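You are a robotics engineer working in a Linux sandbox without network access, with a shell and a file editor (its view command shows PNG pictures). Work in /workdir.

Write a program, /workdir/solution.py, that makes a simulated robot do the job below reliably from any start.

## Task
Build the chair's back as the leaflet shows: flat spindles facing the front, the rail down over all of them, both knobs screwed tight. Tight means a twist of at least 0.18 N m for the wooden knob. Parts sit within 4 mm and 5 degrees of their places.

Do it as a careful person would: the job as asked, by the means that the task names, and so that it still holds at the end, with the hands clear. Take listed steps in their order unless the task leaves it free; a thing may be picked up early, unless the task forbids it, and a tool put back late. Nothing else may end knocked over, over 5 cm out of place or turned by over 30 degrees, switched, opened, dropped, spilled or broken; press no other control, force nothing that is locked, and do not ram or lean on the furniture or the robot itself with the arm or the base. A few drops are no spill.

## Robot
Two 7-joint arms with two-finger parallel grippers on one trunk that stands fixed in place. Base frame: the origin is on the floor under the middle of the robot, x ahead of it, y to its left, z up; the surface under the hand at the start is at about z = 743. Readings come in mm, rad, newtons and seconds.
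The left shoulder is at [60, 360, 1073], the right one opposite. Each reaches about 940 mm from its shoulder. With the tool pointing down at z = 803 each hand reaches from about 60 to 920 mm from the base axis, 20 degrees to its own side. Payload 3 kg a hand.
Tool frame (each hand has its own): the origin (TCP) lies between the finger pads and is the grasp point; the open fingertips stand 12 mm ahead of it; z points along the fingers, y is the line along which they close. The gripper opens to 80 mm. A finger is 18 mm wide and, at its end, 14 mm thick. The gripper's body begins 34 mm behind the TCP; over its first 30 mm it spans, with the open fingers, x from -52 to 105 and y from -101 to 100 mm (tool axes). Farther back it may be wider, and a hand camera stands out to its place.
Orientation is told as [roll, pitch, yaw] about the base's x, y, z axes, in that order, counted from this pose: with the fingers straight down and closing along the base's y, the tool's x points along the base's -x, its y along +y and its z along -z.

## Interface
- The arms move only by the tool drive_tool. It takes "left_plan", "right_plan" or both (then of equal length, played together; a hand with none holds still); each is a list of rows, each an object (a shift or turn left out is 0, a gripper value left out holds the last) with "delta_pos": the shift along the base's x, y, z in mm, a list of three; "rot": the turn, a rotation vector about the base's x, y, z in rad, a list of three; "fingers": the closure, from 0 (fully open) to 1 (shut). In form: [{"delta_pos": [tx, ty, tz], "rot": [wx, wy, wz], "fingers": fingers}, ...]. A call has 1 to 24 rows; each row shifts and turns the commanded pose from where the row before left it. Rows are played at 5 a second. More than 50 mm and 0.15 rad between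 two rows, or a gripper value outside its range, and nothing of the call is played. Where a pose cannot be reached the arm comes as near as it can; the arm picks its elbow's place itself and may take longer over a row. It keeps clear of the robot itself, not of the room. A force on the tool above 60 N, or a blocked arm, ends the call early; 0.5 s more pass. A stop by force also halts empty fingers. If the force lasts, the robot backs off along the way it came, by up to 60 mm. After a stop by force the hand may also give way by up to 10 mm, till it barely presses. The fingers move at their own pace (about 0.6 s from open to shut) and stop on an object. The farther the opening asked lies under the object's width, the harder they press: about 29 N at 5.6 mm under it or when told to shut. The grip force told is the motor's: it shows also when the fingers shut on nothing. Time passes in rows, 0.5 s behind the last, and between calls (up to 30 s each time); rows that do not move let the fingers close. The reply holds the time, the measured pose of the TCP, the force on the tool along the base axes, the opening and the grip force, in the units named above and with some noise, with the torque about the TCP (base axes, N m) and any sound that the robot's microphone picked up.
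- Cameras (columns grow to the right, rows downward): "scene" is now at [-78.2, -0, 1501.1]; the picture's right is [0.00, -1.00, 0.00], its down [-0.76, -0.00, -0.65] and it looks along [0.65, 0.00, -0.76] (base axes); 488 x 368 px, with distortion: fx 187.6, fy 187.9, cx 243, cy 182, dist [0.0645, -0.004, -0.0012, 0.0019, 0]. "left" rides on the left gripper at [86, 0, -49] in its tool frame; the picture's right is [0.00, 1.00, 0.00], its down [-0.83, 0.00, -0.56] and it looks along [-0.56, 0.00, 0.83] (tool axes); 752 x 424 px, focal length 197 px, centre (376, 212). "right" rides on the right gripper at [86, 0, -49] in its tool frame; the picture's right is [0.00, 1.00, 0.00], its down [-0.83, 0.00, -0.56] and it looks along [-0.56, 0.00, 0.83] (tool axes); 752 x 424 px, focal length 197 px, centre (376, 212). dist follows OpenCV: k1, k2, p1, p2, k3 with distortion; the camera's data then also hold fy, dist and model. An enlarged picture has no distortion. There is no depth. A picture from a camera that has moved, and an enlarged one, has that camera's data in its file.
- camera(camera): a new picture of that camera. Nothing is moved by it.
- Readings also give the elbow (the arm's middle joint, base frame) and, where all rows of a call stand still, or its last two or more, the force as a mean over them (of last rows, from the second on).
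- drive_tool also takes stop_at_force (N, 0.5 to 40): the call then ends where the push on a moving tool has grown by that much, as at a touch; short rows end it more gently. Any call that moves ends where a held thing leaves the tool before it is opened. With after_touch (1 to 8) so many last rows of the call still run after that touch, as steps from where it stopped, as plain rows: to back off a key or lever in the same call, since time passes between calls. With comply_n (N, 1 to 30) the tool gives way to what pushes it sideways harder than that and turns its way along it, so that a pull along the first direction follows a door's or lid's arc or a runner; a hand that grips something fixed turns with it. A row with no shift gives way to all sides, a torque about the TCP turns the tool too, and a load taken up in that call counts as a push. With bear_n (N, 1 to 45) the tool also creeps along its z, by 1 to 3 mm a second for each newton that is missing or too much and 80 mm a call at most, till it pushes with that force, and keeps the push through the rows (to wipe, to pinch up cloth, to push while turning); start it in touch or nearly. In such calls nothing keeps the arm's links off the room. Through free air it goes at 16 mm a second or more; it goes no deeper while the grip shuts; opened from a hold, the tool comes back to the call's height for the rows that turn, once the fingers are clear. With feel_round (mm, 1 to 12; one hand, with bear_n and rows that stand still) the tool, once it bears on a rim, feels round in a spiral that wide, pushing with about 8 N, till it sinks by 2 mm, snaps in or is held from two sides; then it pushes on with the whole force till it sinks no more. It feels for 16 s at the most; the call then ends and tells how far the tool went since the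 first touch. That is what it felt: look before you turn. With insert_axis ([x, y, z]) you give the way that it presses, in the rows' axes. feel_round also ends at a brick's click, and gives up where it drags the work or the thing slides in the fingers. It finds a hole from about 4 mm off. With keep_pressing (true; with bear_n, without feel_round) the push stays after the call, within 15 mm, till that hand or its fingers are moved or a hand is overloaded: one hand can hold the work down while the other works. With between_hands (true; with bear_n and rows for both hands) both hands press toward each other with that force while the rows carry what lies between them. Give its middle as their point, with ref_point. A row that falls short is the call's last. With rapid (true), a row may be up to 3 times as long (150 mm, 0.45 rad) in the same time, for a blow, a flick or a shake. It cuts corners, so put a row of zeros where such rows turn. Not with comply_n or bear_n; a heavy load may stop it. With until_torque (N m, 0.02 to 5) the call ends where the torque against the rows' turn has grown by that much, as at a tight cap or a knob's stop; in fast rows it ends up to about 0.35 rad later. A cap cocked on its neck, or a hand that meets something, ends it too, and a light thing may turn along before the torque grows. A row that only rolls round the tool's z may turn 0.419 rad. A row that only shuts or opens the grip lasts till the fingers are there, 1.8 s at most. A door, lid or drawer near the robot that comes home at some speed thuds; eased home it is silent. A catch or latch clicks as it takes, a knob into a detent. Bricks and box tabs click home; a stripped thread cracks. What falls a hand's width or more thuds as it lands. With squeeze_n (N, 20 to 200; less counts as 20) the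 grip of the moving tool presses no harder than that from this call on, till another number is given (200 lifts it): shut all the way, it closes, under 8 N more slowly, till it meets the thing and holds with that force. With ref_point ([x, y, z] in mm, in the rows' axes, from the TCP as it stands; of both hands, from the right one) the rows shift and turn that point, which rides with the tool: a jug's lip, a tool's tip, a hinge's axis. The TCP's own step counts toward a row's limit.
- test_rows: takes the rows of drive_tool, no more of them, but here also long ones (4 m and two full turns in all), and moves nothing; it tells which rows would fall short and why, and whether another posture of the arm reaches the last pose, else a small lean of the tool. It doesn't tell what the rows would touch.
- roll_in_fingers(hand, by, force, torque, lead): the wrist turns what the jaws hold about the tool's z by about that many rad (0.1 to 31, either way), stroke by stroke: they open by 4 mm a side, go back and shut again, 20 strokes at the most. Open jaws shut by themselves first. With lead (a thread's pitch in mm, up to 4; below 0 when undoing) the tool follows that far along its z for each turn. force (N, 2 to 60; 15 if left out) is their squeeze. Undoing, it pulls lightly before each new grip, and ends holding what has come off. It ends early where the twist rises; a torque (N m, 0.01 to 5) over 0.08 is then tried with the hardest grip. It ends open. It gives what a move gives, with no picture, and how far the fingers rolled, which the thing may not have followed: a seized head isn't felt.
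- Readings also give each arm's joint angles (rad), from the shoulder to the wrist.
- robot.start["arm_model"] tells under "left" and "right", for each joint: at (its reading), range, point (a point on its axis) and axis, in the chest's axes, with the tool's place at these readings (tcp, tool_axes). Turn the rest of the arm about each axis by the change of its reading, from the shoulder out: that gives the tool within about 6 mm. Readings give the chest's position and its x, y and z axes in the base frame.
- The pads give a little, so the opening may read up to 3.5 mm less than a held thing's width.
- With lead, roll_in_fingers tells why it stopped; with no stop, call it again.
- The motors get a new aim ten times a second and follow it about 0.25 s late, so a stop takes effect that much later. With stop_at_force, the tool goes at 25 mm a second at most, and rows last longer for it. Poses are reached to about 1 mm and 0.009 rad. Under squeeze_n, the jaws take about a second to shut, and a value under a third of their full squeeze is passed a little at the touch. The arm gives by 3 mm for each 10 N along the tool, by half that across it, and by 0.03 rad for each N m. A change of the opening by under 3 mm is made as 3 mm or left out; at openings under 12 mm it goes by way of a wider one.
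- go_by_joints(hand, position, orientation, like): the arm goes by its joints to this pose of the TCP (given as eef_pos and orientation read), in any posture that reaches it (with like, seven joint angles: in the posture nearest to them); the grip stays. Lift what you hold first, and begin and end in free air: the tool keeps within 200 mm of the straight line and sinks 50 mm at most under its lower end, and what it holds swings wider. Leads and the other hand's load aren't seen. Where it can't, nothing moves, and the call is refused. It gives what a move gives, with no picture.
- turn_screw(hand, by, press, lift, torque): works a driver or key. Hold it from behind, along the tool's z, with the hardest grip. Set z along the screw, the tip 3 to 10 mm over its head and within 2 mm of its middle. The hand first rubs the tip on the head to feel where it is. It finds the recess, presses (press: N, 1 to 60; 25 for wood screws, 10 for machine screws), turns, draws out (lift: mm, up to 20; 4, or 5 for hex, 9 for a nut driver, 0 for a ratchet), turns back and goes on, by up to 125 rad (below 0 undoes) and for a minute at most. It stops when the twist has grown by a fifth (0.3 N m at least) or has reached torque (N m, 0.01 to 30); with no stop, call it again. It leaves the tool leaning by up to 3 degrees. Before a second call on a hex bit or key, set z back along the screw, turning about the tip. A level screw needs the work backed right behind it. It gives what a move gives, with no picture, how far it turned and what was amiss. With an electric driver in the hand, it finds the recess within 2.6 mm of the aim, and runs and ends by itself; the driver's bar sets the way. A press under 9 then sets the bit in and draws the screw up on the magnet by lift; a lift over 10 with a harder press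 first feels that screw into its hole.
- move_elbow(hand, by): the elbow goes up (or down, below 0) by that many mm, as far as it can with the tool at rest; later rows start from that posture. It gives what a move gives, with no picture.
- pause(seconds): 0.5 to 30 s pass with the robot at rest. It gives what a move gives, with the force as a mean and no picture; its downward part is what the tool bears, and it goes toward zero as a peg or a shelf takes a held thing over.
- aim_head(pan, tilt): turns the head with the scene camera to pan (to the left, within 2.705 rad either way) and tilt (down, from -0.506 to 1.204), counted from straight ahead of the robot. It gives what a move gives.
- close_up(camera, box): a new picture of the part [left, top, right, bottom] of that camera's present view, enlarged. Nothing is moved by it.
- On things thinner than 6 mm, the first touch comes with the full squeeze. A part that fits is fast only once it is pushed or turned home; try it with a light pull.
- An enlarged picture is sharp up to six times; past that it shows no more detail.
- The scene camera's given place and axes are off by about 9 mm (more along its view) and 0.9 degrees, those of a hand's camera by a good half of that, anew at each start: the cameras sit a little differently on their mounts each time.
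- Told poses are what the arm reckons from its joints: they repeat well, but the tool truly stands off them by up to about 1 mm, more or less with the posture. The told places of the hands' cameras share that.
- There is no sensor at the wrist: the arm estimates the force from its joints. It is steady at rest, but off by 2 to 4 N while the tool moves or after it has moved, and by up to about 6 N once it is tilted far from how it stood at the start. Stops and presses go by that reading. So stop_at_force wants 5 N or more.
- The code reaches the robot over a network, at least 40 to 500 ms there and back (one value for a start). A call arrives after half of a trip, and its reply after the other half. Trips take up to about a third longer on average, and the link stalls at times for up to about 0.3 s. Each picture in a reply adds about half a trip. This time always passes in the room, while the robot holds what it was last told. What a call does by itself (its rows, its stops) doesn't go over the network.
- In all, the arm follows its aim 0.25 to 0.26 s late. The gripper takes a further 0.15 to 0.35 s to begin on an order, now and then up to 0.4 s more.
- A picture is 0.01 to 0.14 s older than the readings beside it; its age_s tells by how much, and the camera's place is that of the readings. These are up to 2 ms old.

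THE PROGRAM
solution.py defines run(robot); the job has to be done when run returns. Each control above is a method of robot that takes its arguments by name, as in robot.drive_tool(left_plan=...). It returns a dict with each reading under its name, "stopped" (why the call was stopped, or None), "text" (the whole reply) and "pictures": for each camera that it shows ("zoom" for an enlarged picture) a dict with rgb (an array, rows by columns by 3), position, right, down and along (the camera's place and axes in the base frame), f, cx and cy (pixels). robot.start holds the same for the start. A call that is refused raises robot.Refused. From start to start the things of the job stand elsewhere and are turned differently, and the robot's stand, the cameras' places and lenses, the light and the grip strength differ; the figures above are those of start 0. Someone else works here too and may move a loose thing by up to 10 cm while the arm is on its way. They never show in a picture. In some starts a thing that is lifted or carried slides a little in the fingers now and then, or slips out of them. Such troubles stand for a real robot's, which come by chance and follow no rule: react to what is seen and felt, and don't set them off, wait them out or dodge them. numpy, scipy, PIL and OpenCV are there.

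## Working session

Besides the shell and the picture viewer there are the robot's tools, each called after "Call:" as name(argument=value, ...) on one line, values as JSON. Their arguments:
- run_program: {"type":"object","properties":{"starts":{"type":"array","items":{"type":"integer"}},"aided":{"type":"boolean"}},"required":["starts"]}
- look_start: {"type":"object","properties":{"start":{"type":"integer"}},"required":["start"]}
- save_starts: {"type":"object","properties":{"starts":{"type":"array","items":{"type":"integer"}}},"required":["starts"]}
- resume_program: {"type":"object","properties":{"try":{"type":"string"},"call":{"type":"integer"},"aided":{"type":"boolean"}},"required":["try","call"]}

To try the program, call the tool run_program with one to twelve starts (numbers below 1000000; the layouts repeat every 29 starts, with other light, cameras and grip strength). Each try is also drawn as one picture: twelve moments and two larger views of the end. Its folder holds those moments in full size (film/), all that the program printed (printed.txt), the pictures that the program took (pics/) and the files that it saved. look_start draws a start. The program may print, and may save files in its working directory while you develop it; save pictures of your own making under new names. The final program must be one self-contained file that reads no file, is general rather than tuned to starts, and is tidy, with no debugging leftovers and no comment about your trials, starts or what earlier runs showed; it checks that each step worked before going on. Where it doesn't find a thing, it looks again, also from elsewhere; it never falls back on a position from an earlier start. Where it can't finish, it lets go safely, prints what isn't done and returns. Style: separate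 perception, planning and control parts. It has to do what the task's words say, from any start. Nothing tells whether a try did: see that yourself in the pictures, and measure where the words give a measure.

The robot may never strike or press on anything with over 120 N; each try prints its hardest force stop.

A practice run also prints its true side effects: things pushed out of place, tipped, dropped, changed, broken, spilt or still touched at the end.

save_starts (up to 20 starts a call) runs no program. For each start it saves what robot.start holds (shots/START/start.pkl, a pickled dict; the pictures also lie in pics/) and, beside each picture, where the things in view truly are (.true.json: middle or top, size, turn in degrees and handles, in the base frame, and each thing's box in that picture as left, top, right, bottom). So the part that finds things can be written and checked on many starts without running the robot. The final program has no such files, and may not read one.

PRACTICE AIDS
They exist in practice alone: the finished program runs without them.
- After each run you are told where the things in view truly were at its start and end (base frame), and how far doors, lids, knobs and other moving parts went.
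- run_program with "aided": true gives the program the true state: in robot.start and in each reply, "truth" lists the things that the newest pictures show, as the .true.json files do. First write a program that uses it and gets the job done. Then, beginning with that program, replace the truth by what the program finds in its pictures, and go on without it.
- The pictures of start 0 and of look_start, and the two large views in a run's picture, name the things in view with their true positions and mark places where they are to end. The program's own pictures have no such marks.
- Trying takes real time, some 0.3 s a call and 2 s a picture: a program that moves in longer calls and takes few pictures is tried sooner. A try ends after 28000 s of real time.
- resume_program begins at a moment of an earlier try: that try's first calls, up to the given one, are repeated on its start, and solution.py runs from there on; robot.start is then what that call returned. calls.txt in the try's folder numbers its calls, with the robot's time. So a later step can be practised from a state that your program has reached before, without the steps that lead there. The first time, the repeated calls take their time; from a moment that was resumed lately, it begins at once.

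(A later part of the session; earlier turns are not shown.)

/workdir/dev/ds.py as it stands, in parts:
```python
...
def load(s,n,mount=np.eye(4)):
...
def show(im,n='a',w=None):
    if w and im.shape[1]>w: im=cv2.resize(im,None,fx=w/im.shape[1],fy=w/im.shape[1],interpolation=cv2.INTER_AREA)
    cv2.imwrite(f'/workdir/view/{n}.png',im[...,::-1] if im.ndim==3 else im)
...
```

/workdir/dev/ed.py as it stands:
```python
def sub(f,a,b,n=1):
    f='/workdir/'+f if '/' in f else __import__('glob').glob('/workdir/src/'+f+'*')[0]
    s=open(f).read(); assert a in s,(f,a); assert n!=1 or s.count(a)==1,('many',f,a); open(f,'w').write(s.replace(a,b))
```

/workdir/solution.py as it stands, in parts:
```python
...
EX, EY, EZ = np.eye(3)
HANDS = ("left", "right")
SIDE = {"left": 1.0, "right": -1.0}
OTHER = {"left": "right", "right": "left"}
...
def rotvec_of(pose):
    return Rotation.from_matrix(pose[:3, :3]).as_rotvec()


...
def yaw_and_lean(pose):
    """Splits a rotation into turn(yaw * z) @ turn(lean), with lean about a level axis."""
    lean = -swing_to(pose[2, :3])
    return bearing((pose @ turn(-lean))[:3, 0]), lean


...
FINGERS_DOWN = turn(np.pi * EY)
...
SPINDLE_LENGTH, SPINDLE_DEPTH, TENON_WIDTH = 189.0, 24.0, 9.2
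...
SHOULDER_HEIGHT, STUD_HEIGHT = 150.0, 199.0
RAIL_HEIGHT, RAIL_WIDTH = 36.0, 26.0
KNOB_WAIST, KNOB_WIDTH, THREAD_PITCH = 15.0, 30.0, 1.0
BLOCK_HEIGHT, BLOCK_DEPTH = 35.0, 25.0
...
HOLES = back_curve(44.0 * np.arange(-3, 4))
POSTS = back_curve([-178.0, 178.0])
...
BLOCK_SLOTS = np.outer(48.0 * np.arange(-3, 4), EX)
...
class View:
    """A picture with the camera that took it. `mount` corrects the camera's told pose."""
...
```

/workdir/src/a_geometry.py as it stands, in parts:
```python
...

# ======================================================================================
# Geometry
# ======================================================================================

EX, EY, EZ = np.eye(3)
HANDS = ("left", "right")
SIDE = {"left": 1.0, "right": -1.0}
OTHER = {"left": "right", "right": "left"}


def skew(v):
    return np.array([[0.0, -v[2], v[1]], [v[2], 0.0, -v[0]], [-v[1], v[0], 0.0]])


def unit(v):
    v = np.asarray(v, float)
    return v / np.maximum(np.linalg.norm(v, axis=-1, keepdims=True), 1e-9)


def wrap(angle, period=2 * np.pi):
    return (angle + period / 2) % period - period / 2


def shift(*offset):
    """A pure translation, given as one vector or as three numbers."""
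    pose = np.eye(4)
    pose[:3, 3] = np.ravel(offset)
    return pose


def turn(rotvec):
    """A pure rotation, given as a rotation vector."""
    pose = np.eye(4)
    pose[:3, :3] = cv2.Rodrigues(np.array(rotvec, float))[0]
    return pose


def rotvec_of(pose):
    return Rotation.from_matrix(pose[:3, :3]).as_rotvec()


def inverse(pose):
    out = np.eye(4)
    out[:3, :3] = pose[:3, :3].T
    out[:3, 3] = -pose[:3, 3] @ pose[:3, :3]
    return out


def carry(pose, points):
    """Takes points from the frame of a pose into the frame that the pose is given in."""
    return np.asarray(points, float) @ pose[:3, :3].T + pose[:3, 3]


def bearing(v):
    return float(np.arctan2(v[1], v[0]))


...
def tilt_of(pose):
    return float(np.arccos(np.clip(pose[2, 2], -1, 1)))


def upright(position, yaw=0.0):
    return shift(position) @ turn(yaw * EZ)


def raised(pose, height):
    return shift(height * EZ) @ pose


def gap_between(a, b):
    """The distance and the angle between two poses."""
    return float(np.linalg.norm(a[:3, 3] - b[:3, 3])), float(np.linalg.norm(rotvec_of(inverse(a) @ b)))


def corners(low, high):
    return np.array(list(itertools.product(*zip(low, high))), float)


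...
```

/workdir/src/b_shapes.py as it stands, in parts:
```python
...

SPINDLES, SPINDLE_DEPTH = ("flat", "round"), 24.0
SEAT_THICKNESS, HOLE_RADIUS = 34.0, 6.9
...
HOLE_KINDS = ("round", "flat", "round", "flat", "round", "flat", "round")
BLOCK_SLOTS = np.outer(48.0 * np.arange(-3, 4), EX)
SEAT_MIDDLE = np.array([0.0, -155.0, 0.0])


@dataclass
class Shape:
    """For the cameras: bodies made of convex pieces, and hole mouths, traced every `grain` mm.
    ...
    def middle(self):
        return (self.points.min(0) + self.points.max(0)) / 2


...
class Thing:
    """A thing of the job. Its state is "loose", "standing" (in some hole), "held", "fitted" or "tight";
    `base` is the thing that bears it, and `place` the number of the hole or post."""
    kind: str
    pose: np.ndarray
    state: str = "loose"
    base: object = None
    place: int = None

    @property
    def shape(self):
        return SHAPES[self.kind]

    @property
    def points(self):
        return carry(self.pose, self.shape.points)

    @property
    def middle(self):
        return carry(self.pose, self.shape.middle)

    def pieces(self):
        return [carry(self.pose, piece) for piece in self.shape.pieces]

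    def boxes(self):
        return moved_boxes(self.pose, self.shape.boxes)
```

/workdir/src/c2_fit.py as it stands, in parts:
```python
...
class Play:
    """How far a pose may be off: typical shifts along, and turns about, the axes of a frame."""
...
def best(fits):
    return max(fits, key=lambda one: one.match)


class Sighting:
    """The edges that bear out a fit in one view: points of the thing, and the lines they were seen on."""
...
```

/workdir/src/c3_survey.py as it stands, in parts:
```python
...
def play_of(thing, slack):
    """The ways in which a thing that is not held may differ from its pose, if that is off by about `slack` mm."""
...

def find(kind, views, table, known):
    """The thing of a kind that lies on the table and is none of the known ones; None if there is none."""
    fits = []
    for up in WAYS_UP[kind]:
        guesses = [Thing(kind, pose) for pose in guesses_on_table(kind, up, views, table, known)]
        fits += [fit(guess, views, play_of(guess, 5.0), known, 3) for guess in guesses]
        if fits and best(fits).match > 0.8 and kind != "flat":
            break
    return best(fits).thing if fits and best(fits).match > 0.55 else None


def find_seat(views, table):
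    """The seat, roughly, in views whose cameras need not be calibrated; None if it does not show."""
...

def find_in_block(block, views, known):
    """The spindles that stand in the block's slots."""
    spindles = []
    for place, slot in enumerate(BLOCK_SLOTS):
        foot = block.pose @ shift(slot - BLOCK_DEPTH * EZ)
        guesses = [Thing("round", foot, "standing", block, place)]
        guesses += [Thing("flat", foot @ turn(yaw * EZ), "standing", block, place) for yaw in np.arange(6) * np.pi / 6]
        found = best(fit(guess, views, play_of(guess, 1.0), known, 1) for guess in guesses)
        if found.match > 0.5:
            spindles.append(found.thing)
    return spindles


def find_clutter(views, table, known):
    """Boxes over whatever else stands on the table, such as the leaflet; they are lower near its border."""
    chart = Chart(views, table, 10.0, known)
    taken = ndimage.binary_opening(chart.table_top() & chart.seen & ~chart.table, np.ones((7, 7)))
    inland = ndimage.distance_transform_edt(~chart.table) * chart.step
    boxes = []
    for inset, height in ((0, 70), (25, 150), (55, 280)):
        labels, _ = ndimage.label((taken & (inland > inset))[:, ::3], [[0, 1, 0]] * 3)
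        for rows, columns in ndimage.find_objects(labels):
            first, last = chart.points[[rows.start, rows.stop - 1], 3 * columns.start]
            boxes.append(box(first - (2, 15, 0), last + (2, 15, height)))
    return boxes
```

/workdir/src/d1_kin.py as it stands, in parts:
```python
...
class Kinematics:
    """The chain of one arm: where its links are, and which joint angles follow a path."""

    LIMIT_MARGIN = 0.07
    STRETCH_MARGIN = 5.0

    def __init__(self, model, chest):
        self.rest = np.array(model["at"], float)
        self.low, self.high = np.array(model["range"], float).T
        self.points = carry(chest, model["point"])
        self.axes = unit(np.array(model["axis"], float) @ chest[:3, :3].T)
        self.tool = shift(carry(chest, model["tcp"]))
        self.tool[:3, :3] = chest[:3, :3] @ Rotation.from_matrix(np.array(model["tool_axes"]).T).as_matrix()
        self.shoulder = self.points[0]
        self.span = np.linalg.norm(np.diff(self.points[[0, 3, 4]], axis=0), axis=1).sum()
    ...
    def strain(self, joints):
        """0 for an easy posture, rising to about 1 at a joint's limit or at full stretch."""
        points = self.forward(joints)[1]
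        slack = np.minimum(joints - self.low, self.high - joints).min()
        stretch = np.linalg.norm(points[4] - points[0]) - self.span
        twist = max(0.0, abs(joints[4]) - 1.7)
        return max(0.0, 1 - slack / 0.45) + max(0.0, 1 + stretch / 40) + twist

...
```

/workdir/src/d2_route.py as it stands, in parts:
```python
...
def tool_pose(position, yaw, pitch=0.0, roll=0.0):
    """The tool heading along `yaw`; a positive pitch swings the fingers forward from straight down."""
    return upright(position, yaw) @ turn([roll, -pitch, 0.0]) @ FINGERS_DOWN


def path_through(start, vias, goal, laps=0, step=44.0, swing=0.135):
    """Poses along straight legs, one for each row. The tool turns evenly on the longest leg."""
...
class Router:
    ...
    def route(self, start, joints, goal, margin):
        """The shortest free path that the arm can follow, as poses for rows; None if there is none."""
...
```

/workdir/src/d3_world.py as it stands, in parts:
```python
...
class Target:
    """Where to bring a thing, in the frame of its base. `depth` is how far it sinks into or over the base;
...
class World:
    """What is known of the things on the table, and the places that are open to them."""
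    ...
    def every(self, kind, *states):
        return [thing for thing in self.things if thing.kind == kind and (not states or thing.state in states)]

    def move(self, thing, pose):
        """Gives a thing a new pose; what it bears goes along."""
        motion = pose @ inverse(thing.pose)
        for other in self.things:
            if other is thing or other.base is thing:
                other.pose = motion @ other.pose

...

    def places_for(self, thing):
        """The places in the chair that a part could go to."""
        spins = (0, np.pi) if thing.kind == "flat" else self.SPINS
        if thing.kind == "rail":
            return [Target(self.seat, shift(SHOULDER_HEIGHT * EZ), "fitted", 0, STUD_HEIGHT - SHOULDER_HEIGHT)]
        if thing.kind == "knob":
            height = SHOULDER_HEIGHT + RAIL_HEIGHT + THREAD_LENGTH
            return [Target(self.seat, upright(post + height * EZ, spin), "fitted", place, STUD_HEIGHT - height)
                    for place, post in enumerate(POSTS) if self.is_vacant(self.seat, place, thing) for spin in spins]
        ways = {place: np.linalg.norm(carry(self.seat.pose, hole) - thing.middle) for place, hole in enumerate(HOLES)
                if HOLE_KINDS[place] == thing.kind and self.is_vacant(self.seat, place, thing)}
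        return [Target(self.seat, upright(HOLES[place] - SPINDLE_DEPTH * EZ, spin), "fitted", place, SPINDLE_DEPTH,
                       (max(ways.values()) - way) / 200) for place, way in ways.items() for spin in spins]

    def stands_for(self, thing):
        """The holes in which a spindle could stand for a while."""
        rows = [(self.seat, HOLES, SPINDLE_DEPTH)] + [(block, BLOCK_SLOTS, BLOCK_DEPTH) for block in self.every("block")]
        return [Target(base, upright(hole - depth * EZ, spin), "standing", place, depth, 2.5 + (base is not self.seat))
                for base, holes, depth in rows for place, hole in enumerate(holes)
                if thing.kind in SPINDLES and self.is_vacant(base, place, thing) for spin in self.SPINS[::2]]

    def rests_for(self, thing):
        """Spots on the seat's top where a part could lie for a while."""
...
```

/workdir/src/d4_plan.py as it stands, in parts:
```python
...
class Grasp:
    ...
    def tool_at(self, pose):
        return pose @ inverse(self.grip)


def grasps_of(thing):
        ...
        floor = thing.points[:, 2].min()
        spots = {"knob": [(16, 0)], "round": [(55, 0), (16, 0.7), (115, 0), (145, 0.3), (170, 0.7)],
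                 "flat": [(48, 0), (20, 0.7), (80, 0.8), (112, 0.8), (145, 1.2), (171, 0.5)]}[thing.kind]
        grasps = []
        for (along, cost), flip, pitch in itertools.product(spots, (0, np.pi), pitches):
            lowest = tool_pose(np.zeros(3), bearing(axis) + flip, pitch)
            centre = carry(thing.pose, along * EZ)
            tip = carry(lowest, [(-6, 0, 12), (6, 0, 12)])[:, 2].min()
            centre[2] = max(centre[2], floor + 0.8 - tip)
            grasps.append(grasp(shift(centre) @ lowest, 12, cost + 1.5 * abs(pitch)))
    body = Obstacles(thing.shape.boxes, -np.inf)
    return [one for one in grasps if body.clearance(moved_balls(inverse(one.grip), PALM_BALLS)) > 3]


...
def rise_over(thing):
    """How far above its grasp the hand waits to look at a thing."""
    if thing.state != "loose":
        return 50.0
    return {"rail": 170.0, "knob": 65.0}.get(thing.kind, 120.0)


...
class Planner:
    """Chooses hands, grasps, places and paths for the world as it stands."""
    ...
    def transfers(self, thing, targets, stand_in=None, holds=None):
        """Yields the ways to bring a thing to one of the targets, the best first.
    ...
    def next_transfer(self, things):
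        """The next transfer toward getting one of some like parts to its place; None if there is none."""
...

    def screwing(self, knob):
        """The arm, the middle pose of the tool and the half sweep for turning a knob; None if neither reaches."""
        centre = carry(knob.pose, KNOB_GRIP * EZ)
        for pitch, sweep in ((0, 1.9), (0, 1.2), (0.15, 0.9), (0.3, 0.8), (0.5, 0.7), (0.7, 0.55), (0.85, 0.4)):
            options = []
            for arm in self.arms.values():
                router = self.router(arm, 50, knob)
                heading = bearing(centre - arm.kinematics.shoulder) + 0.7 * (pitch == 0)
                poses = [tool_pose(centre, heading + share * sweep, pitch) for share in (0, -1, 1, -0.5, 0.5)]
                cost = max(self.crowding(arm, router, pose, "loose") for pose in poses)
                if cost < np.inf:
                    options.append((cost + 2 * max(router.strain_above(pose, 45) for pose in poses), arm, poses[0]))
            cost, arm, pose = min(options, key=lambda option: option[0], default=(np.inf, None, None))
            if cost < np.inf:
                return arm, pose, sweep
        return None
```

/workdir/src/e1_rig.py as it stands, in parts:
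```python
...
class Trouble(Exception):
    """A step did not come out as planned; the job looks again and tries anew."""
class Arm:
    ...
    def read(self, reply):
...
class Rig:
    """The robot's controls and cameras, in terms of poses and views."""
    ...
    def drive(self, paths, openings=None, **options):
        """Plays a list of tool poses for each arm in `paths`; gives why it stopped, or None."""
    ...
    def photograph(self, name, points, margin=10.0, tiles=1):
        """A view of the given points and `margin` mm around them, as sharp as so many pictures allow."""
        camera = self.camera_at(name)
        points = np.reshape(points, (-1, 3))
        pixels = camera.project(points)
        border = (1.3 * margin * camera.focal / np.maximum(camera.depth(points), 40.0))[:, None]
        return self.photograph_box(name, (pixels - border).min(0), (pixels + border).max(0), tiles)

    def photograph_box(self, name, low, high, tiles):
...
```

```bash
cd /workdir && python3 - <<'EOF'
exec(open('dev/ed.py').read())
sub('d1','''        slack = np.minimum(joints - self.low, self.high - joints).min()''','''        slack = (np.minimum(joints - self.low, self.high - joints) / self.ROOM_FOR_EASE).min()''')
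sub('d1','max(0.0, 1 - slack / 0.45)','max(0.0, 1 - slack)')
sub('d1','''    STRETCH_MARGIN = 5.0
''','''    STRETCH_MARGIN = 5.0
    ROOM_FOR_EASE = np.array([0.45, 0.45, 0.45, 0.2, 0.45, 0.45, 0.45])
''')
sub('b_','''SPINDLES, SPINDLE_DEPTH''','''PARTS = {"flat": 3, "round": 4, "rail": 1, "knob": 2}  # how many of each, in the leaflet's order
SPINDLES, SPINDLE_DEPTH''')
sub('d4','floor + 0.8 - tip','floor - 0.5 - tip')
sub('d3','''    def move(self, thing, pose):''','''    def next_kind(self):
        """The kind of part whose turn it is; None once all are in place."""
        return next((kind for kind, count in PARTS.items() if len(self.every(kind, "fitted", "tight")) < count), None)

    def missing(self):
        return [kind for kind, count in PARTS.items() for _ in range(count - len(self.every(kind)))]

    def move(self, thing, pose):''')
sub('d3','''        """The places in the chair that a part could go to."""
''','''        """The places in the chair that a part could go to now."""
        if thing.kind != self.next_kind():
            return []
''')
sub('d3','''        rows = [(self.seat, HOLES, SPINDLE_DEPTH)] + [(block, BLOCK_SLOTS, BLOCK_DEPTH) for block in self.every("block")]
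        return [Target(base, upright(hole - depth * EZ, spin), "standing", place, depth, 2.5 + (base is not self.seat))
                for base, holes, depth in rows for place, hole in enumerate(holes)''','''        return [Target(base, upright(foot, spin), "standing", place, -foot[2], 2.5 + (base is not self.seat))
                for base in self.things for place, foot in enumerate(SOCKETS.get(base.kind, ()))''')
sub('b_','''BLOCK_SLOTS = np.outer(48.0 * np.arange(-3, 4), EX)
''','''SOCKETS = {"seat": HOLES - SPINDLE_DEPTH * EZ, "block": np.outer(48.0 * np.arange(-3, 4), EX) - BLOCK_DEPTH * EZ}
''')
s=open('src/c3_survey.py').read()
a=s.index('def find_in_block'); b=s.index('def find_clutter')
s=s[:a]+'''def find_standing(base, views, known):
    """The spindles that stand in the holes of the seat or the block, other than the known ones."""
    taken = [thing.place for thing in known if thing.base is base and thing.kind in SPINDLES]
    guesses = [Thing("round", base.pose @ shift(foot), "standing", base, place)
               for place, foot in enumerate(SOCKETS[base.kind]) if place not in taken]
    fits = [refit(guess, views, known, [1.0]) for guess in guesses]
    return [found.thing for found in fits if found.match > 0.55]


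'''+s[b:]
a=s.index('def find(kind')
s=s[:a]+'''def play_in_hand(thing, tool, slack):
    """The ways in which a thing may have slid between the fingers."""
    frame = shift(tool[:3, 3])
    sideways = unit(np.cross(tool[:3, 1], thing.pose[:3, 2] + 0.1 * tool[:3, 2]))
    frame[:3, :3] = np.c_[sideways, tool[:3, 1], np.cross(sideways, tool[:3, 1])]
    turns = {"knob": (0.03, 0.02 * slack, 0), "rail": (0.01, 0.008 * slack, 0.005 * slack)}
    return Play(frame, (slack, 0.4, slack), turns.get(thing.kind, (0.012, 0.015 * slack, 0.06 * (thing.kind == "flat"))))


def refit(thing, views, others, slacks=(2.5, 8.0)):
    """A thing near where it is thought to be. A spindle in a hole may have any yaw, and either kind until fitted."""
    guesses = [thing]
    if thing.kind in SPINDLES and thing.state == "standing":
        guesses = [replace(thing, kind="round")] + [replace(thing, kind="flat", pose=thing.pose @ turn(yaw * EZ))
                                                    for yaw in np.arange(-2, 4) * np.pi / 6]
    fits = []
    for slack in slacks:
        fits += [fit(guess, views, play_of(guess, slack), others, 1 if len(guesses) > 1 else 3) for guess in guesses]
        if best(fits).match > 0.7:
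            break
    return best(fits)


'''+s[a:]
open('src/c3_survey.py','w').write(s)
sub('d4','''    def screwing(self, knob):''','''    def setting_aside(self, thing):
        """A transfer of a held thing to any place where it is safe; None if there is none."""
        return next(self.transfers(thing, self.world.stands_for(thing) + self.world.rests_for(thing)), None)

    def screwing(self, knob):''')
open('src/c4_eyes.py','w').write('''class Eyes:
    """Takes pictures from where the cameras are, and keeps the world true to them."""

    WORK_AREA = corners((260, -640, TABLE_HEIGHT), (980, 700, TABLE_HEIGHT + 150))

    def __init__(self, rig, world):
        self.rig, self.world = rig, world

    def overview(self, cameras):
        """Wide views of the table, in which what the hands hold does not count."""
        views = [self.rig.photograph_box(name, (100, 0), (652, 300), 4) if name in HANDS
                 else self.rig.photograph(name, self.WORK_AREA, 0, 2) for name in cameras]
        for view, thing in itertools.product(views, self.world.things):
            view.blinds += thing.boxes() * (thing.state == "held")
        return views

    def calibrate(self, seat, views):
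        """Finds how the cameras sit on their mounts, and with that the seat; tells whether the views agree."""
        fits = [(view, fit(seat, [view], Play(seat.pose, (12, 12, 8), (0.012, 0.012, 0.03)))) for view in views]
        sightings = [Sighting(view, found) for view, found in fits if found.match > 0.45]
        cameras = [sighting.view.camera for sighting in sightings]
        if min(map(cameras.count, HANDS)) < 3 or "scene" not in cameras:
            return False
        mounts, error = calibrate(seat, sightings)
        if error > 1.3:
            return False
        self.rig.mounts.update(mounts)
        self.world.seat, self.world.things = seat, [seat]
        return True

    def take_stock(self, views):
        """Finds all things anew in some overviews; tells whether the seat is among them."""
        world, seat = self.world, self.world.seat
        found = refit(seat, views, ())
        if found.match < 0.55:
            rough = find_seat(views, world.table) or seat
            found = refit(replace(rough, pose=raised(rough.pose, seat.pose[2, 3] - rough.pose[2, 3])), views, ())
        if found.match < 0.45:
            return False
        world.move(seat, found.thing.pose)
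        world.things = [thing for thing in world.things if thing is seat or thing.state == "held"
                        or thing.base is seat and self.is_there(thing, views)]
        for kind in ["block"] + world.missing()[::-1]:
            if kind == "block" or kind in world.missing():
                world.things += filter(None, [find(kind, views, world.table, world.things)])
            for base in (world.every("block") + [seat]) * (kind == "block"):
                world.things += find_standing(base, views, world.things)
        world.clutter = find_clutter(views, world.table, world.things)
        return True

    def is_there(self, thing, views):
        """Whether a thing shows where it was left, or is too hidden to tell."""
        found = fit(thing, views, play_of(thing, 1.5), self.world.things, 1)
        return found.match > 0.45 or found.count < 30

    def locate(self, thing, views):
        """Corrects the pose of a thing that is near where it is thought to be; tells whether it is."""
        found = refit(thing, views, [other for other in self.world.things if other is not thing])
        if found.match > 0.55:
            thing.kind = found.thing.kind
            self.world.move(thing, found.thing.pose)
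        return found.match > 0.55

    def look_at(self, arm, thing):
        """Locates a thing, and the block if it stands in that, with the camera of the hand above it."""
        views = [self.rig.photograph(arm.name, thing.points, 15, 2)]
        if thing.base and thing.base.kind == "block" and not self.locate(thing.base, views):
            return False
        return self.locate(thing, views)

    def side_views(self, cameras, points):
        """Views from further off, each shifted so that the seat shows in it where the world has it."""
        seat, views = self.world.seat, []
        for name in cameras:
            view = self.rig.photograph(name, np.vstack([points, carry(seat.pose, POSTS)]), 25)
            play = Play(seat.pose @ shift(100 * EZ), (1.5, 1.5, 1.5), (0.003, 0.003, 0.004))
            found = fit(seat, [view], play, self.world.things, 1)
            if found.match > 0.45:
                view.pose = seat.pose @ inverse(found.thing.pose) @ view.pose
                views.append(view)
        return views

    def locate_in_hand(self, arm, views):
        """Corrects how a hand holds its thing; tells whether the thing shows."""
        thing, fits = arm.held, []
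        for slack in (2.0, 7.0):
            fits.append(fit(thing, views, play_in_hand(thing, arm.pose, slack), self.world.things))
            if best(fits).match > 0.75:
                break
        if best(fits).match > 0.5:
            arm.hold(thing, replace(arm.grasp, grip=inverse(arm.pose) @ best(fits).thing.pose))
        return best(fits).match > 0.5

    def line_up(self, arm, target):
        """Locates a held thing and the base that it hovers over; tells whether both show."""
        thing = arm.held
        points = np.vstack([thing.points, carry(target.pose, thing.shape.points)])
        if thing.kind == "knob":
            points = np.vstack([points, carry(target.base.pose, target.local[:3, 3] * (1, 1, 0))])
        views = [self.rig.photograph(arm.name, points, 20, 2)]
        if not self.locate(target.base, views):
            return False
        if thing.kind == "rail":
            views += self.side_views((OTHER[arm.name], "scene"), points)
        return self.locate_in_hand(arm, views)


''')
sub('e1','''    @property
    def grip(self):''','''    def hold(self, thing, grasp):
        self.held, self.grasp = thing, replace(grasp, cost=0.0)
        thing.pose, thing.state, thing.base, thing.place = self.pose @ self.grip, "held", None, None

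    @property
    def grip(self):''')
open('src/e2_hands.py','w').write('''class Hands:
    """The skills of the two hands: going, taking, handing over, putting and screwing."""

    IDLE = {name: tool_pose((420, side * 600, 1190), -1.1 * side, 0.2) for name, side in SIDE.items()}

    def __init__(self, rig, world, eyes):
        self.rig, self.world, self.eyes = rig, world, eyes

    def other(self, arm):
        return self.rig.arms[OTHER[arm.name]]

    def play(self, paths, openings=None, **options):
        """Drives the arms and makes sure that they still hold what they held; gives why it stopped, or None."""
        stopped = self.rig.drive(paths, openings, **options)
        for arm in self.rig.arms.values():
            if arm.held and arm.opening < 3:
                lost, arm.held = arm.held, None
                self.world.things.remove(lost)
                raise Trouble(f"the {NAMES[lost.kind]} has slipped out of the {arm.name} hand")
        return stopped

    def slide(self, arm, goal, **options):
        return self.play({arm: path_through(arm.aim, [], goal)}, **options)

    def set_fingers(self, arm, opening):
        self.play({arm: [arm.aim]}, {arm: opening})

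    def go(self, goals, opening=None):
        """Takes one arm, or both at once, to goals on paths that touch nothing."""
        planner = Planner(self.world, self.rig.arms)
        paths = {arm: planner.route(arm, goal, max(opening or 0, arm.opening), len(goals) == 1)
                 for arm, goal in goals.items()}
        if not all(paths.values()):
            raise Trouble("there is no free path")
        stopped = self.play(paths, {arm: opening for arm in goals if opening and not arm.held})
        if stopped or any(np.greater(gap_between(arm.pose, goal), (6, 0.05)).any() for arm, goal in goals.items()):
            raise Trouble(f"a move fell short ({stopped or 'out of reach'})")

    def rest(self, arm):
        if np.greater(gap_between(arm.aim, self.IDLE[arm.name]), (10, 0.1)).any():
            self.go({arm: self.IDLE[arm.name]})

    def close_on(self, arm, thing, grasp, back):
        """Goes in to a grasp from the offset `back`, shuts the fingers, and checks that the thing is between them."""
        goal = grasp.tool_at(thing.pose)
        start, near = shift(back) @ goal, shift(32 * unit(back)) @ goal
        stopped = self.play({arm: path_through(arm.aim, [], start) + path_through(start, [], near)})
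        if not stopped:
            self.slide(arm, goal, stop_at_force=10)
        if gap_between(arm.pose, goal)[0] < 4:
            self.set_fingers(arm, 0)
            if max(4, grasp.width - 6) < arm.opening < grasp.width + 4:
                return arm.hold(thing, grasp)
            self.set_fingers(arm, grasp.opening)
        self.slide(arm, start)
        raise Trouble(f"the {arm.name} hand has missed the {NAMES[thing.kind]}")

    def take(self, arm, thing, grasp):
        """Picks a thing up, unless a close look shows it so far off that the plan has to be made anew."""
        self.rest(self.other(arm))
        expected = replace(thing)
        self.go({arm: raised(grasp.tool_at(thing.pose), rise_over(thing))}, grasp.opening)
        if not self.eyes.look_at(arm, thing):
            raise Trouble(f"the {NAMES[thing.kind]} is not where it was")
        if thing.kind == expected.kind and np.less(gap_between(thing.pose, expected.pose), (8, 0.25)).all():
            self.close_on(arm, thing, grasp, rise_over(thing) * EZ)
            self.slide(arm, raised(arm.aim, 45))

    def hand_over(self, giver, target):
        """Passes a spindle to the other hand, which takes it by the tenon."""
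        taker, spindle, hold = self.other(giver), giver.held, target.next_hold
        self.rest(taker)
        self.go({giver: giver.grasp.tool_at(target.pose)})
        self.eyes.locate_in_hand(giver, [self.rig.photograph(name, spindle.points, 30) for name in (*HANDS, "scene")])
        self.go({giver: giver.grasp.tool_at(target.pose)})
        self.go({taker: hold.tool_at(spindle.pose @ shift(55 * EZ))}, hold.opening)
        views = [self.rig.photograph(name, spindle.points, 20) for name in (*HANDS, "scene")]
        if not self.eyes.locate_in_hand(giver, views):
            raise Trouble("the spindle does not show in the hand")
        self.close_on(taker, spindle, hold, 55 * spindle.pose[:3, 2])
        giver.held = None
        self.set_fingers(giver, 45)
        self.slide(giver, giver.aim @ shift(-60 * EZ))

    def lower(self, arm, target):
        """Lowers a held thing from where it hovers until it bears; tells whether it is all the way down."""
        goal = arm.grasp.tool_at(target.pose)
        self.slide(arm, raised(goal, target.depth + 6))
        self.slide(arm, raised(goal, -3), stop_at_force=12)
        return arm.position[2] - goal[2, 3] < 2.5

    def put(self, arm, target):
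        """Brings a held thing to its target, lets go of it there, and looks whether it stays."""
        thing = arm.held
        self.rest(self.other(arm))
        for _ in range(4):
            hover = raised(arm.grasp.tool_at(target.pose), target.hover)
            self.go({arm: hover})
            if not self.eyes.line_up(arm, target):
                raise Trouble(f"the {NAMES[thing.kind]} or its place does not show")
            if np.less(gap_between(raised(arm.grasp.tool_at(target.pose), target.hover), hover), (5, 0.06)).all():
                if self.lower(arm, target):
                    break
                self.slide(arm, raised(arm.aim, hover[2, 3] - arm.aim[2, 3]))
        else:
            raise Trouble(f"the {NAMES[thing.kind]} does not go down")
        arm.held = None
        thing.pose, thing.state, thing.base, thing.place = target.pose, target.state, target.base, target.place
        self.set_fingers(arm, arm.grasp.opening)
        self.slide(arm, raised(arm.aim, 50))
        if not self.eyes.look_at(arm, thing):
            raise Trouble(f"the {NAMES[thing.kind]} has not stayed where it was put")
        if thing.state == "fitted" and not self.world.sits_right(thing, 0.75):
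            thing.state = "standing"

    def screw(self, arm, knob, middle, sweep):
        """Turns a knob clockwise, stroke by stroke, until the twist shows twice in a row that it is tight."""
        self.rest(self.other(arm))
        self.go({arm: raised(middle, 45)}, 42)
        if not self.eyes.look_at(arm, knob):
            raise Trouble("the knob is not on its stud")
        centre, attitude = carry(knob.pose, KNOB_GRIP * EZ), shift(-middle[:3, 3]) @ middle
        lowest = self.world.seat.pose[2, 3] + SHOULDER_HEIGHT + RAIL_HEIGHT + KNOB_GRIP
        angles = np.linspace(sweep, -sweep, int(2 * sweep / (0.38 if tilt_of(middle @ FINGERS_DOWN) < 0.1 else 0.14)) + 2)
        self.slide(arm, upright(centre) @ attitude, stop_at_force=10)
        angle, stops = 0.0, 0
        for _ in range(int(4 * np.pi * THREAD_LENGTH / THREAD_PITCH / (2 * sweep))):
            back = [upright(centre, one) @ attitude for one in angles[::-1] if one > angle - 0.02]
            self.play({arm: back}, rapid=True)
            self.set_fingers(arm, 0)
            stroke = [upright(centre - EZ, one) @ attitude for one in angles]
            stopped = self.play({arm: stroke}, rapid=True, until_torque=0.35)
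            angle = bearing((arm.pose @ inverse(attitude))[:3, 0])
            self.set_fingers(arm, 42)
            centre[2] = max(lowest, centre[2] - THREAD_PITCH * (sweep - angle) / (2 * np.pi))
            stops = stops + 1 if stopped else 0
            if stops == 2:
                break
        self.slide(arm, raised(arm.aim, 45))
        knob.pose = raised(knob.pose, centre[2] - KNOB_GRIP - knob.pose[2, 3])
        if stops < 2 or not self.eyes.look_at(arm, knob):
            raise Trouble("the knob has not come tight")
        knob.state = "tight"


''')
sub('b_','''SPINDLES, SPINDLE_DEPTH''','''NAMES = {"flat": "flat spindle", "round": "round spindle", "rail": "top rail", "knob": "knob"}
SPINDLES, SPINDLE_DEPTH''')
sub('d3','''    def places_for(self, thing):''','''    def sits_right(self, thing, share=1.0):
        """Whether a fitted part is within a share of 4 mm and 5 degrees of its place."""
        pose = inverse(self.seat.pose) @ thing.pose
        if thing.kind in SPINDLES:
            place = SOCKETS["seat"][thing.place]
        elif thing.kind == "rail":
            place = SHOULDER_HEIGHT * EZ
        else:
            place = POSTS[thing.place] + (SHOULDER_HEIGHT + RAIL_HEIGHT + THREAD_LENGTH * (thing.state != "tight")) * EZ
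        angle = {"flat": abs(wrap(bearing(pose[:3, 0]), np.pi)), "rail": 4 * tilt_of(pose)}.get(thing.kind, 0.0)
        return np.linalg.norm(pose[:3, 3] - place) < 4 * share and angle < np.radians(5 * share)

    def places_for(self, thing):''')
open('src/f_job.py','w').write('''# ======================================================================================
# The job
# ======================================================================================


def mirrored(x, y, z, yaw, pitch=0.0):
    """A pose of the left hand, and its mirror image for the right hand."""
    return {name: tool_pose((x, side * y, z), side * yaw, pitch) for name, side in SIDE.items()}


class Job:
    """Does the leaflet's steps in their order, one move of one part at a time."""

    LOOKOUTS = [mirrored(440, 320, 1250, 0.0), Hands.IDLE, mirrored(640, 420, 1240, -0.5), mirrored(520, 170, 1240, 0.9)]
    MOST_STEPS, MOST_TROUBLES = 90, 14

    def __init__(self, robot):
        self.rig, self.world = Rig(robot), World()
        self.arms = self.rig.arms
        self.eyes = Eyes(self.rig, self.world)
        self.hands = Hands(self.rig, self.world, self.eyes)
        self.unsure = True

    def go_both(self, poses):
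        self.hands.go({self.arms[name]: pose for name, pose in poses.items()}, 80)

    def find_bearings(self):
        """Finds the seat, and calibrates the cameras on it from several sides."""
        for lookout in self.LOOKOUTS:
            self.go_both(lookout)
            views = self.eyes.overview(["scene"]) + [self.rig.photograph_box(name, (100, 0), (652, 300), 1) for name in HANDS]
            seat = find_seat(views, TABLE_HEIGHT)
            if seat:
                break
        else:
            raise Trouble("the seat does not show")
        for poses in calibration_poses(seat.pose[:3, 3]):
            self.go_both(poses)
            views += [self.rig.photograph(name, carry(seat.pose, HOLES), 30) for name in HANDS]
        if not self.eyes.calibrate(seat, views):
            raise Trouble("the views of the seat do not agree")

    def look_around(self):
        """Takes stock of the table, from more places as long as a part is missing."""
        views = []
        for count, lookout in enumerate(self.LOOKOUTS):
            self.go_both(lookout)
            views = self.eyes.overview(["scene"] * (count == 1)) + views + self.eyes.overview(HANDS)
            if count > 0:
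                self.unsure = not self.eyes.take_stock(views)
                if not self.unsure and not self.world.missing():
                    return
        if self.unsure:
            raise Trouble("the seat does not show")

    def advance(self, kind):
        """Does the next move toward getting a part of this kind to its place."""
        held = [arm.held for arm in self.arms.values() if arm.held]
        things = held or self.world.every(kind, "loose", "standing")
        if not things:
            raise Trouble(f"a {NAMES[kind]} does not show")
        planner = Planner(self.world, self.arms)
        transfer = planner.next_transfer(things) or held and planner.setting_aside(held[0])
        if not transfer:
            raise Trouble(f"there is no way to move the {NAMES[things[0].kind]}")
        arm, grasp, target = transfer.arm, transfer.grasp, transfer.target
        pose = grasp.tool_at(target.pose if held else transfer.thing.pose)
        try:
            if not held:
                self.hands.take(arm, transfer.thing, grasp)
            elif target.next_hold:
                self.hands.hand_over(arm, target)
            else:
                self.hands.put(arm, target)
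        except Trouble:
            arm.missed.append(pose)
            raise

    def tighten(self, knob):
        plan = Planner(self.world, self.arms).screwing(knob)
        if not plan:
            raise Trouble("neither hand can turn the knob")
        self.hands.screw(plan[0], knob, *plan[1:])

    def clear_hands(self):
        for arm in sorted(self.arms.values(), key=lambda arm: arm.held is not None):
            self.hands.rest(arm)

    def step(self):
        """Does what is next; tells whether anything was left to do."""
        if self.world.seat is None:
            self.find_bearings()
            self.look_around()
        elif self.unsure:
            self.clear_hands()
            self.look_around()
        elif self.world.every("knob", "fitted"):
            self.tighten(self.world.every("knob", "fitted")[0])
        elif self.world.next_kind():
            self.advance(self.world.next_kind())
        else:
            self.clear_hands()
            return False
        return True

    def build(self):
        troubles = 0
        for _ in range(self.MOST_STEPS):
            try:
                if troubles > self.MOST_TROUBLES or not self.step():
                    return
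            except Trouble as trouble:
                print(f"Looking again: {trouble}.")
                self.unsure, troubles = True, troubles + 1


def run(robot):
    Job(robot).build()
''')
sub('d4','''@dataclass
class Transfer:''','''def calibration_poses(centre):
    """Pairs of poses from which the hands' cameras see a point with their tools turned in different ways."""
    def pose(side, yaw, pitch, roll, height, back):
        y = centre[1] + 200 * side
        position = np.array([np.clip(centre[0] - back, 360, 600 if side * y > 20 else 480), y, height])
        heading = -side * min(-side * bearing(centre - position), 1.6)
        return tool_pose(position, heading + side * yaw, pitch, side * roll)

    ways = [(0, -0.25, 0, 1150, 100), (1.0, 0, 0, 1090, 100), (0, 0.5, 0, 1120, 40), (-1.2, 0, 0, 1090, 0),
            (-0.4, 0.1, 0.5, 1130, 60)]
    return [{name: pose(side, *way) for name, side in SIDE.items()} for way in ways]


@dataclass
class Transfer:''')
EOF
cat runs/011_start97/printed.txt | head; head -5 runs/011_start97/calls.txt; grep -l "no route" runs/01*/printed.txt; cat runs/01*/printed.txt | grep -v "^t " | head -30
```

```text
t 28.7 41.47474956512451
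t 43.2 65.43607258796692 03:14:58
1 2.1 s drive_tool
2 2.3 s camera
3 2.6 s camera
4 3.0 s camera
5 3.3 s close_up
runs/010_start24/printed.txt
runs/011_start31/printed.txt
runs/011_start41/printed.txt
runs/011_start62/printed.txt
runs/011_start80/printed.txt
left None [2.479 0.006] [ 0.78   0.51   0.14   1.108 -0.082  1.777 -0.079]
no route right [ 239. -398.  977.]
no route right [ 252. -364.  972.]
no route left [331. 290. 806.]
left None [2.062e+00 2.000e-03] [ 0.367  0.372 -0.428  2.742 -0.422 -0.379  0.422]
no route right [ 283. -321.  981.]
no route left [374. 369. 815.]
no route right [ 317. -307.  976.]
no route left [360. 364. 811.]
left None [0.985 0.004] [-1.162  0.445  0.977  2.705  0.846 -0.333 -1.176]
no route left [343. 333. 818.]
no route left [416. 352. 818.]
```

```bash
cd /workdir && cat > dev/pk.py <<'EOF'
import pickle,io,time,sys,base64,zlib,traceback
class _P(pickle.Pickler):
    def persistent_id(s,o):
        if isinstance(o,type) and globals().get(o.__name__) is o and o.__module__==Thing.__module__: return o.__name__
        if isinstance(o,View): return ('view',o.camera,o.told,o.pose,o.focal,o.centre,cv2.imencode('.jpg',np.clip(o.rgb,0,255).astype(np.uint8),[1,97,cv2.IMWRITE_JPEG_SAMPLING_FACTOR,cv2.IMWRITE_JPEG_SAMPLING_FACTOR_444])[1].tobytes(),o.blinds)
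class _U(pickle.Unpickler):
    def persistent_load(s,p):
        if isinstance(p,str): return globals()[p]
        v=View(p[1],p[2],p[4],p[5],cv2.imdecode(np.frombuffer(p[6],np.uint8),1),blinds=p[7]); v.pose=p[3]; return v
def _dumps(o):
    b=io.BytesIO(); _P(b).dump(o); return b.getvalue()
def _loads(b): return _U(io.BytesIO(b)).load()
def _pp(T): return str(np.r_[T[:3,3],np.degrees(yaw_and_lean(T)[0]),np.degrees(tilt_of(T))].round(1).tolist())
def _tp(T): y,l=yaw_and_lean(T@FINGERS_DOWN); return str(np.r_[T[:3,3],np.degrees([y,l[0],l[1]])].round().astype(int).tolist())
def _dd(A,B): D=inverse(A)@B; return str(np.r_[D[:3,3],np.degrees(rotvec_of(D))].round(1).tolist())
EOF
cat > dev/hooks.py <<'EOF'
_S=dict(n=0,t=0,log=None,k=0)
def _log(*a):
    if not _S['log']: _S['log']=open('log.txt','w')
    print('%d %.0fs'%(_S['n'],_S['t']),*a,file=_S['log'],flush=True)
def _wrap(cls,name):
    def deco(f):
        old=getattr(cls,name); setattr(cls,name,lambda self,*a,**k:f(self,lambda:old(self,*a,**k),*a,**k))
    return deco
def _save(tag,o):
    _S['k']+=1; n='%s_%03d_%d.pk'%(tag,_S['n'],_S['k']); open(n,'wb').write(_dumps(o)); return n
@_wrap(Rig,'call')
def _(self,go,control,**k):
    _S['n']+=1; r=go(); _S['t']=r.get('clock',_S['t']); _S['r']=r
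    if control!='close_up':
        o={x:y for x,y in k.items() if 'plan' not in x}; h=[x for x in HANDS if x+'_plan' in k or k.get('hand')==x]
        ex=[l for l in r['text'].split('\n') if l and not l.startswith(('left_','right_','clock','chest','head'))]
        if o or r['stopped'] or ex or any(len(k.get(x+'_plan',''))==1 and 'fingers' in k[x+'_plan'][0] for x in h):
            _log('     .',o,*[(x[0],_tp(self.arms[x].pose),round(float(self.arms[x].position[2]),1),r[x+'_opening'],r[x+'_wrist_force'],r[x+'_torque']) for x in h],' '.join(ex)[:170])
    return r
@_wrap(Eyes,'locate')
def _(self,go,thing,views,*a):
    n=_save('loc',(thing,views,self.world)); P=thing.pose; r=go(); _log('   locate',thing.kind,r,'%.2f/%d'%_S['fit'],_dd(P,thing.pose),n); return r
@_wrap(Eyes,'locate_in_hand')
def _(self,go,arm,views):
    n=_save('hand',(arm.held,views,self.world,arm.pose)); P=arm.held.pose; r=go(); _log('   inhand',arm.held.kind,r,'%.2f/%d'%_S['fit'],_dd(P,arm.held.pose),len(views),n); return r
@_wrap(Eyes,'take_stock')
def _(self,go,views):
    n=_save('stock',(None,views,self.world)); t=time.process_time(); r=go(); _log('   stock',r,'missing',self.world.missing(),' '.join(t.kind[:2]+t.state[0]+str(t.place if t.place is not None else '') for t in self.world.things),n,'%.0fcpu'%(time.process_time()-t))
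    _log('   ',*[t.kind[:2]+_pp(t.pose) for t in self.world.things if t.state=='loose']); return r
@_wrap(Eyes,'calibrate')
def _(self,go,seat,views):
    n=_save('cal',(seat,views,self.world)); r=go(); _log('   calibrate',r,_S.get('cal'),_pp(seat.pose),n); return r
_best,_cal=best,calibrate
def best(f):
    r=_best(f); _S['fit']=(r.match,r.count); return r
def calibrate(seat,s):
    r=_cal(seat,s); _S['cal']=(len(s),round(r[1],2)); return r
@_wrap(Hands,'take')
def _(self,go,arm,thing,grasp): _log('TAKE',arm.name,thing.kind,thing.state,thing.base and thing.base.kind,thing.place,_tp(grasp.tool_at(thing.pose)),'at %.0f w %.1f'%(inverse(grasp.grip)[2,3],grasp.width)); return go()
@_wrap(Hands,'put')
def _(self,go,arm,target):
    t=arm.held; _log('PUT',arm.name,t.kind,target.state,target.place,_tp(arm.grasp.tool_at(target.pose)),'%.1f'%arm.grasp.tool_at(target.pose)[2,3]); r=go(); _log('   ->',t.state,_pp(t.pose)); return r
@_wrap(Hands,'hand_over')
def _(self,go,arm,target): _log('HANDOVER',arm.name,_tp(arm.grasp.tool_at(target.pose)),_tp(target.next_hold.tool_at(target.pose))); return go()
@_wrap(Hands,'screw')
def _(self,go,arm,knob,middle,sweep): _log('SCREW',arm.name,_tp(middle),sweep); return go()
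@_wrap(Hands,'go')
def _(self,go,goals,*a):
    try: return go()
    except Trouble:
        for arm,g in goals.items(): _log('   go failed',arm.name,_tp(g),'at',_tp(arm.pose),arm.joints.round(2).tolist())
        raise
    finally:
        for arm in goals:
            if abs(arm.joints[2])>1.0: _log('   elbow',arm.name,arm.joints.round(2).tolist(),_S['r'].get(arm.name+'_elbow'))
@_wrap(Job,'step')
def _(self,go):
    r,self.rig.robot=self.rig.robot,None; L=self.rig.lenses; self.rig.lenses={k:{**v,'rgb':0*v['rgb']} for k,v in L.items()}
    open('state_%03d.pk'%_S['n'],'wb').write(zlib.compress(_dumps(self))); self.rig.robot=r
    try: return go()
    except Trouble as t: _log('TROUBLE',t); raise
def run(robot):
    t0=time.time()
    if _STATE:
        job=_loads(zlib.decompress(base64.b64decode(_STATE))); job.rig.robot=robot; _S['n']=_CALL
    else: job=Job(robot)
    try: (globals().get('_test') or Job.build)(job)
    except Exception: _log(traceback.format_exc()); print(traceback.format_exc()[-400:])
    _log('END',' '.join(t.kind[:2]+t.state[0] for t in job.world.things),'real %.0f cpu %.0f'%(time.time()-t0,time.process_time()))
EOF
cat > dev/mk.py <<'EOF'
"""mk.py final | mk.py dev [run call] [testfile]"""
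import sys,glob,base64
s=''.join(open(f).read().rstrip('\n')+'\n\n\n' for f in sorted(glob.glob('/workdir/src/*.py'))).rstrip('\n')+'\n'
a=sys.argv[1:]
if a[0]=='dev':
    s+=open('/workdir/dev/pk.py').read()+open('/workdir/dev/hooks.py').read()
    if a[-1].endswith('.py'): s+=open(a.pop()).read()
    if len(a)>2: s+='_STATE=%r\n_CALL=%d\n'%(base64.b64encode(open('/workdir/runs/%s/state_%03d.pk'%(a[1],int(a[2])),'rb').read()),int(a[2]))
    else: s+='_STATE=None\n'
compile(s,'s','exec'); open('/workdir/solution.py','w').write(s); print(len(s.split('\n')),'lines')
EOF
cat >> dev/ds.py <<'EOF'
exec(open('/workdir/dev/pk.py').read())
def rdir(r): return (glob.glob('/workdir/runs/'+r) or sorted(glob.glob('/workdir/runs/*_start'+r)))[-1]
def pk(r,n): return _loads(open(glob.glob(rdir(r)+'/*_'+str(n)+'.pk')[0] if not str(n).endswith('pk') else rdir(r)+'/'+n,'rb').read())
def state(r,n): return _loads(zlib.decompress(open(rdir(r)+'/state_%03d.pk'%n,'rb').read()))
EOF
sed -i "s|glob.glob(rdir(r)+'/\*_'+str(n)|glob.glob(rdir(r)+'/*_*_'+str(n)|" dev/ds.py
python3 dev/mk.py dev
```

```text
1944 lines
```

Call:
run_program(starts=[0,3])

```text
start 0: the program ran to its end; ended at 555 s after 414 calls; force stops 0; side effects: chair spindle4 on the floor; picture: runs/012_start0/film.png
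truly, at the start (base frame, mm): chair seat middle [500.0, -1.0, 860.0], turned 5.0 degrees; round spindle middle [462.0, -317.0, 847.0], turned -77.0 degrees; flat spindle middle [649.0, -274.0, 847.0], turned -101.0 degrees; round spindle middle [509.0, -306.0, 847.0], turned -77.0 degrees; flat spindle middle [696.0, -264.0, 847.0], turned -77.0 degrees; round spindle middle [555.0, -296.0, 847.0], turned -77.0 degrees; flat spindle middle [743.0, -253.0, 847.0], turned -53.0 degrees; round spindle middle [602.0, -285.0, 847.0], turned -77.0 degrees; top rail middle [503.0, 271.0, 761.0], turned 2.0 degrees; wooden knob middle [389.0, 404.0, 757.0], turned 12.0 degrees; wooden knob middle [613.0, 407.0, 757.0], turned -67.0 degrees; spindle block middle [602.0, -285.0, 760.0], turned 13.0 degrees; leaflet middle [844.0, 435.0, 876.0], turned -90.0 degrees
truly, at the end (base frame, mm): chair seat middle [496.0, 14.0, 860.0], turned 3.0 degrees; round spindle middle [462.0, -317.0, 847.0], turned -77.0 degrees; flat spindle middle [501.0, 106.0, 784.0], turned -17.0 degrees; round spindle middle [509.0, -306.0, 847.0], turned -77.0 degrees; flat spindle middle [339.0, -832.0, 9.0], turned 126.0 degrees; round spindle middle [555.0, -296.0, 847.0], turned -77.0 degrees; flat spindle middle [399.0, 149.0, 848.0], turned -180.0 degrees; round spindle middle [602.0, -285.0, 847.0], turned -77.0 degrees; top rail middle [503.0, 271.0, 761.0], turned 2.0 degrees; wooden knob middle [389.0, 404.0, 757.0], turned 12.0 degrees; wooden knob middle [613.0, 407.0, 757.0], turned -67.0 degrees
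Looking again: the flat spindle does not go down.
Looking again: a move fell short (out of reach).
Looking again: the flat spindle does not go down.
Looking again: the flat spindle does not go down.
Looking again: the flat spindle does not go down.
Looking again: the flat spindle has slipped out of the right hand.
Looking again: the flat spindle has slipped out of the right hand.
    r = gufunc(a, b, signature=signature)
    raise LinAlgError("Singular matrix")
numpy.linalg.LinAlgError: Singular matrix

start 3: the program ran to its end; ended at 610 s after 399 calls; force stops 0; side effects: none; picture: runs/012_start3/film.png
truly, at the start (base frame, mm): chair seat middle [476.0, 17.0, 859.0], turned 6.0 degrees; round spindle middle [332.0, -255.0, 847.0], turned -83.0 degrees; flat spindle middle [523.0, -232.0, 847.0], turned -107.0 degrees; round spindle middle [380.0, -249.0, 847.0], turned -83.0 degrees; flat spindle middle [571.0, -227.0, 847.0], turned -83.0 degrees; round spindle middle [428.0, -244.0, 847.0], turned -83.0 degrees; flat spindle middle [785.0, -240.0, 749.0], turned -177.0 degrees; round spindle middle [475.0, -238.0, 847.0], turned -83.0 degrees; top rail middle [479.0, 282.0, 761.0], turned -2.0 degrees; wooden knob middle [372.0, 407.0, 757.0], turned 14.0 degrees; wooden knob middle [514.0, 372.0, 757.0], turned -88.0 degrees; spindle block middle [475.0, -238.0, 760.0], turned 7.0 degrees; leaflet middle [800.0, 414.0, 876.0], turned -88.0 degrees
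truly, at the end (base frame, mm): chair seat middle [477.0, 15.0, 859.0], turned 6.0 degrees; round spindle middle [596.0, 156.0, 847.0], turned 126.0 degrees; flat spindle middle [375.0, 146.0, 847.0], turned -7.0 degrees; round spindle middle [418.0, 158.0, 847.0], turned -69.0 degrees; flat spindle middle [462.0, 165.0, 847.0], turned 7.0 degrees; round spindle middle [506.0, 167.0, 847.0], turned -84.0 degrees; flat spindle middle [551.0, 164.0, 847.0], turned -168.0 degrees; round spindle middle [333.0, 129.0, 847.0], turned -84.0 degrees; top rail middle [465.0, 138.0, 946.0], turned 6.0 degrees; wooden knob middle [289.0, 105.0, 978.0], turned -26.0 degrees; wooden knob middle [643.0, 142.0, 978.0], turned -100.0 degrees
```

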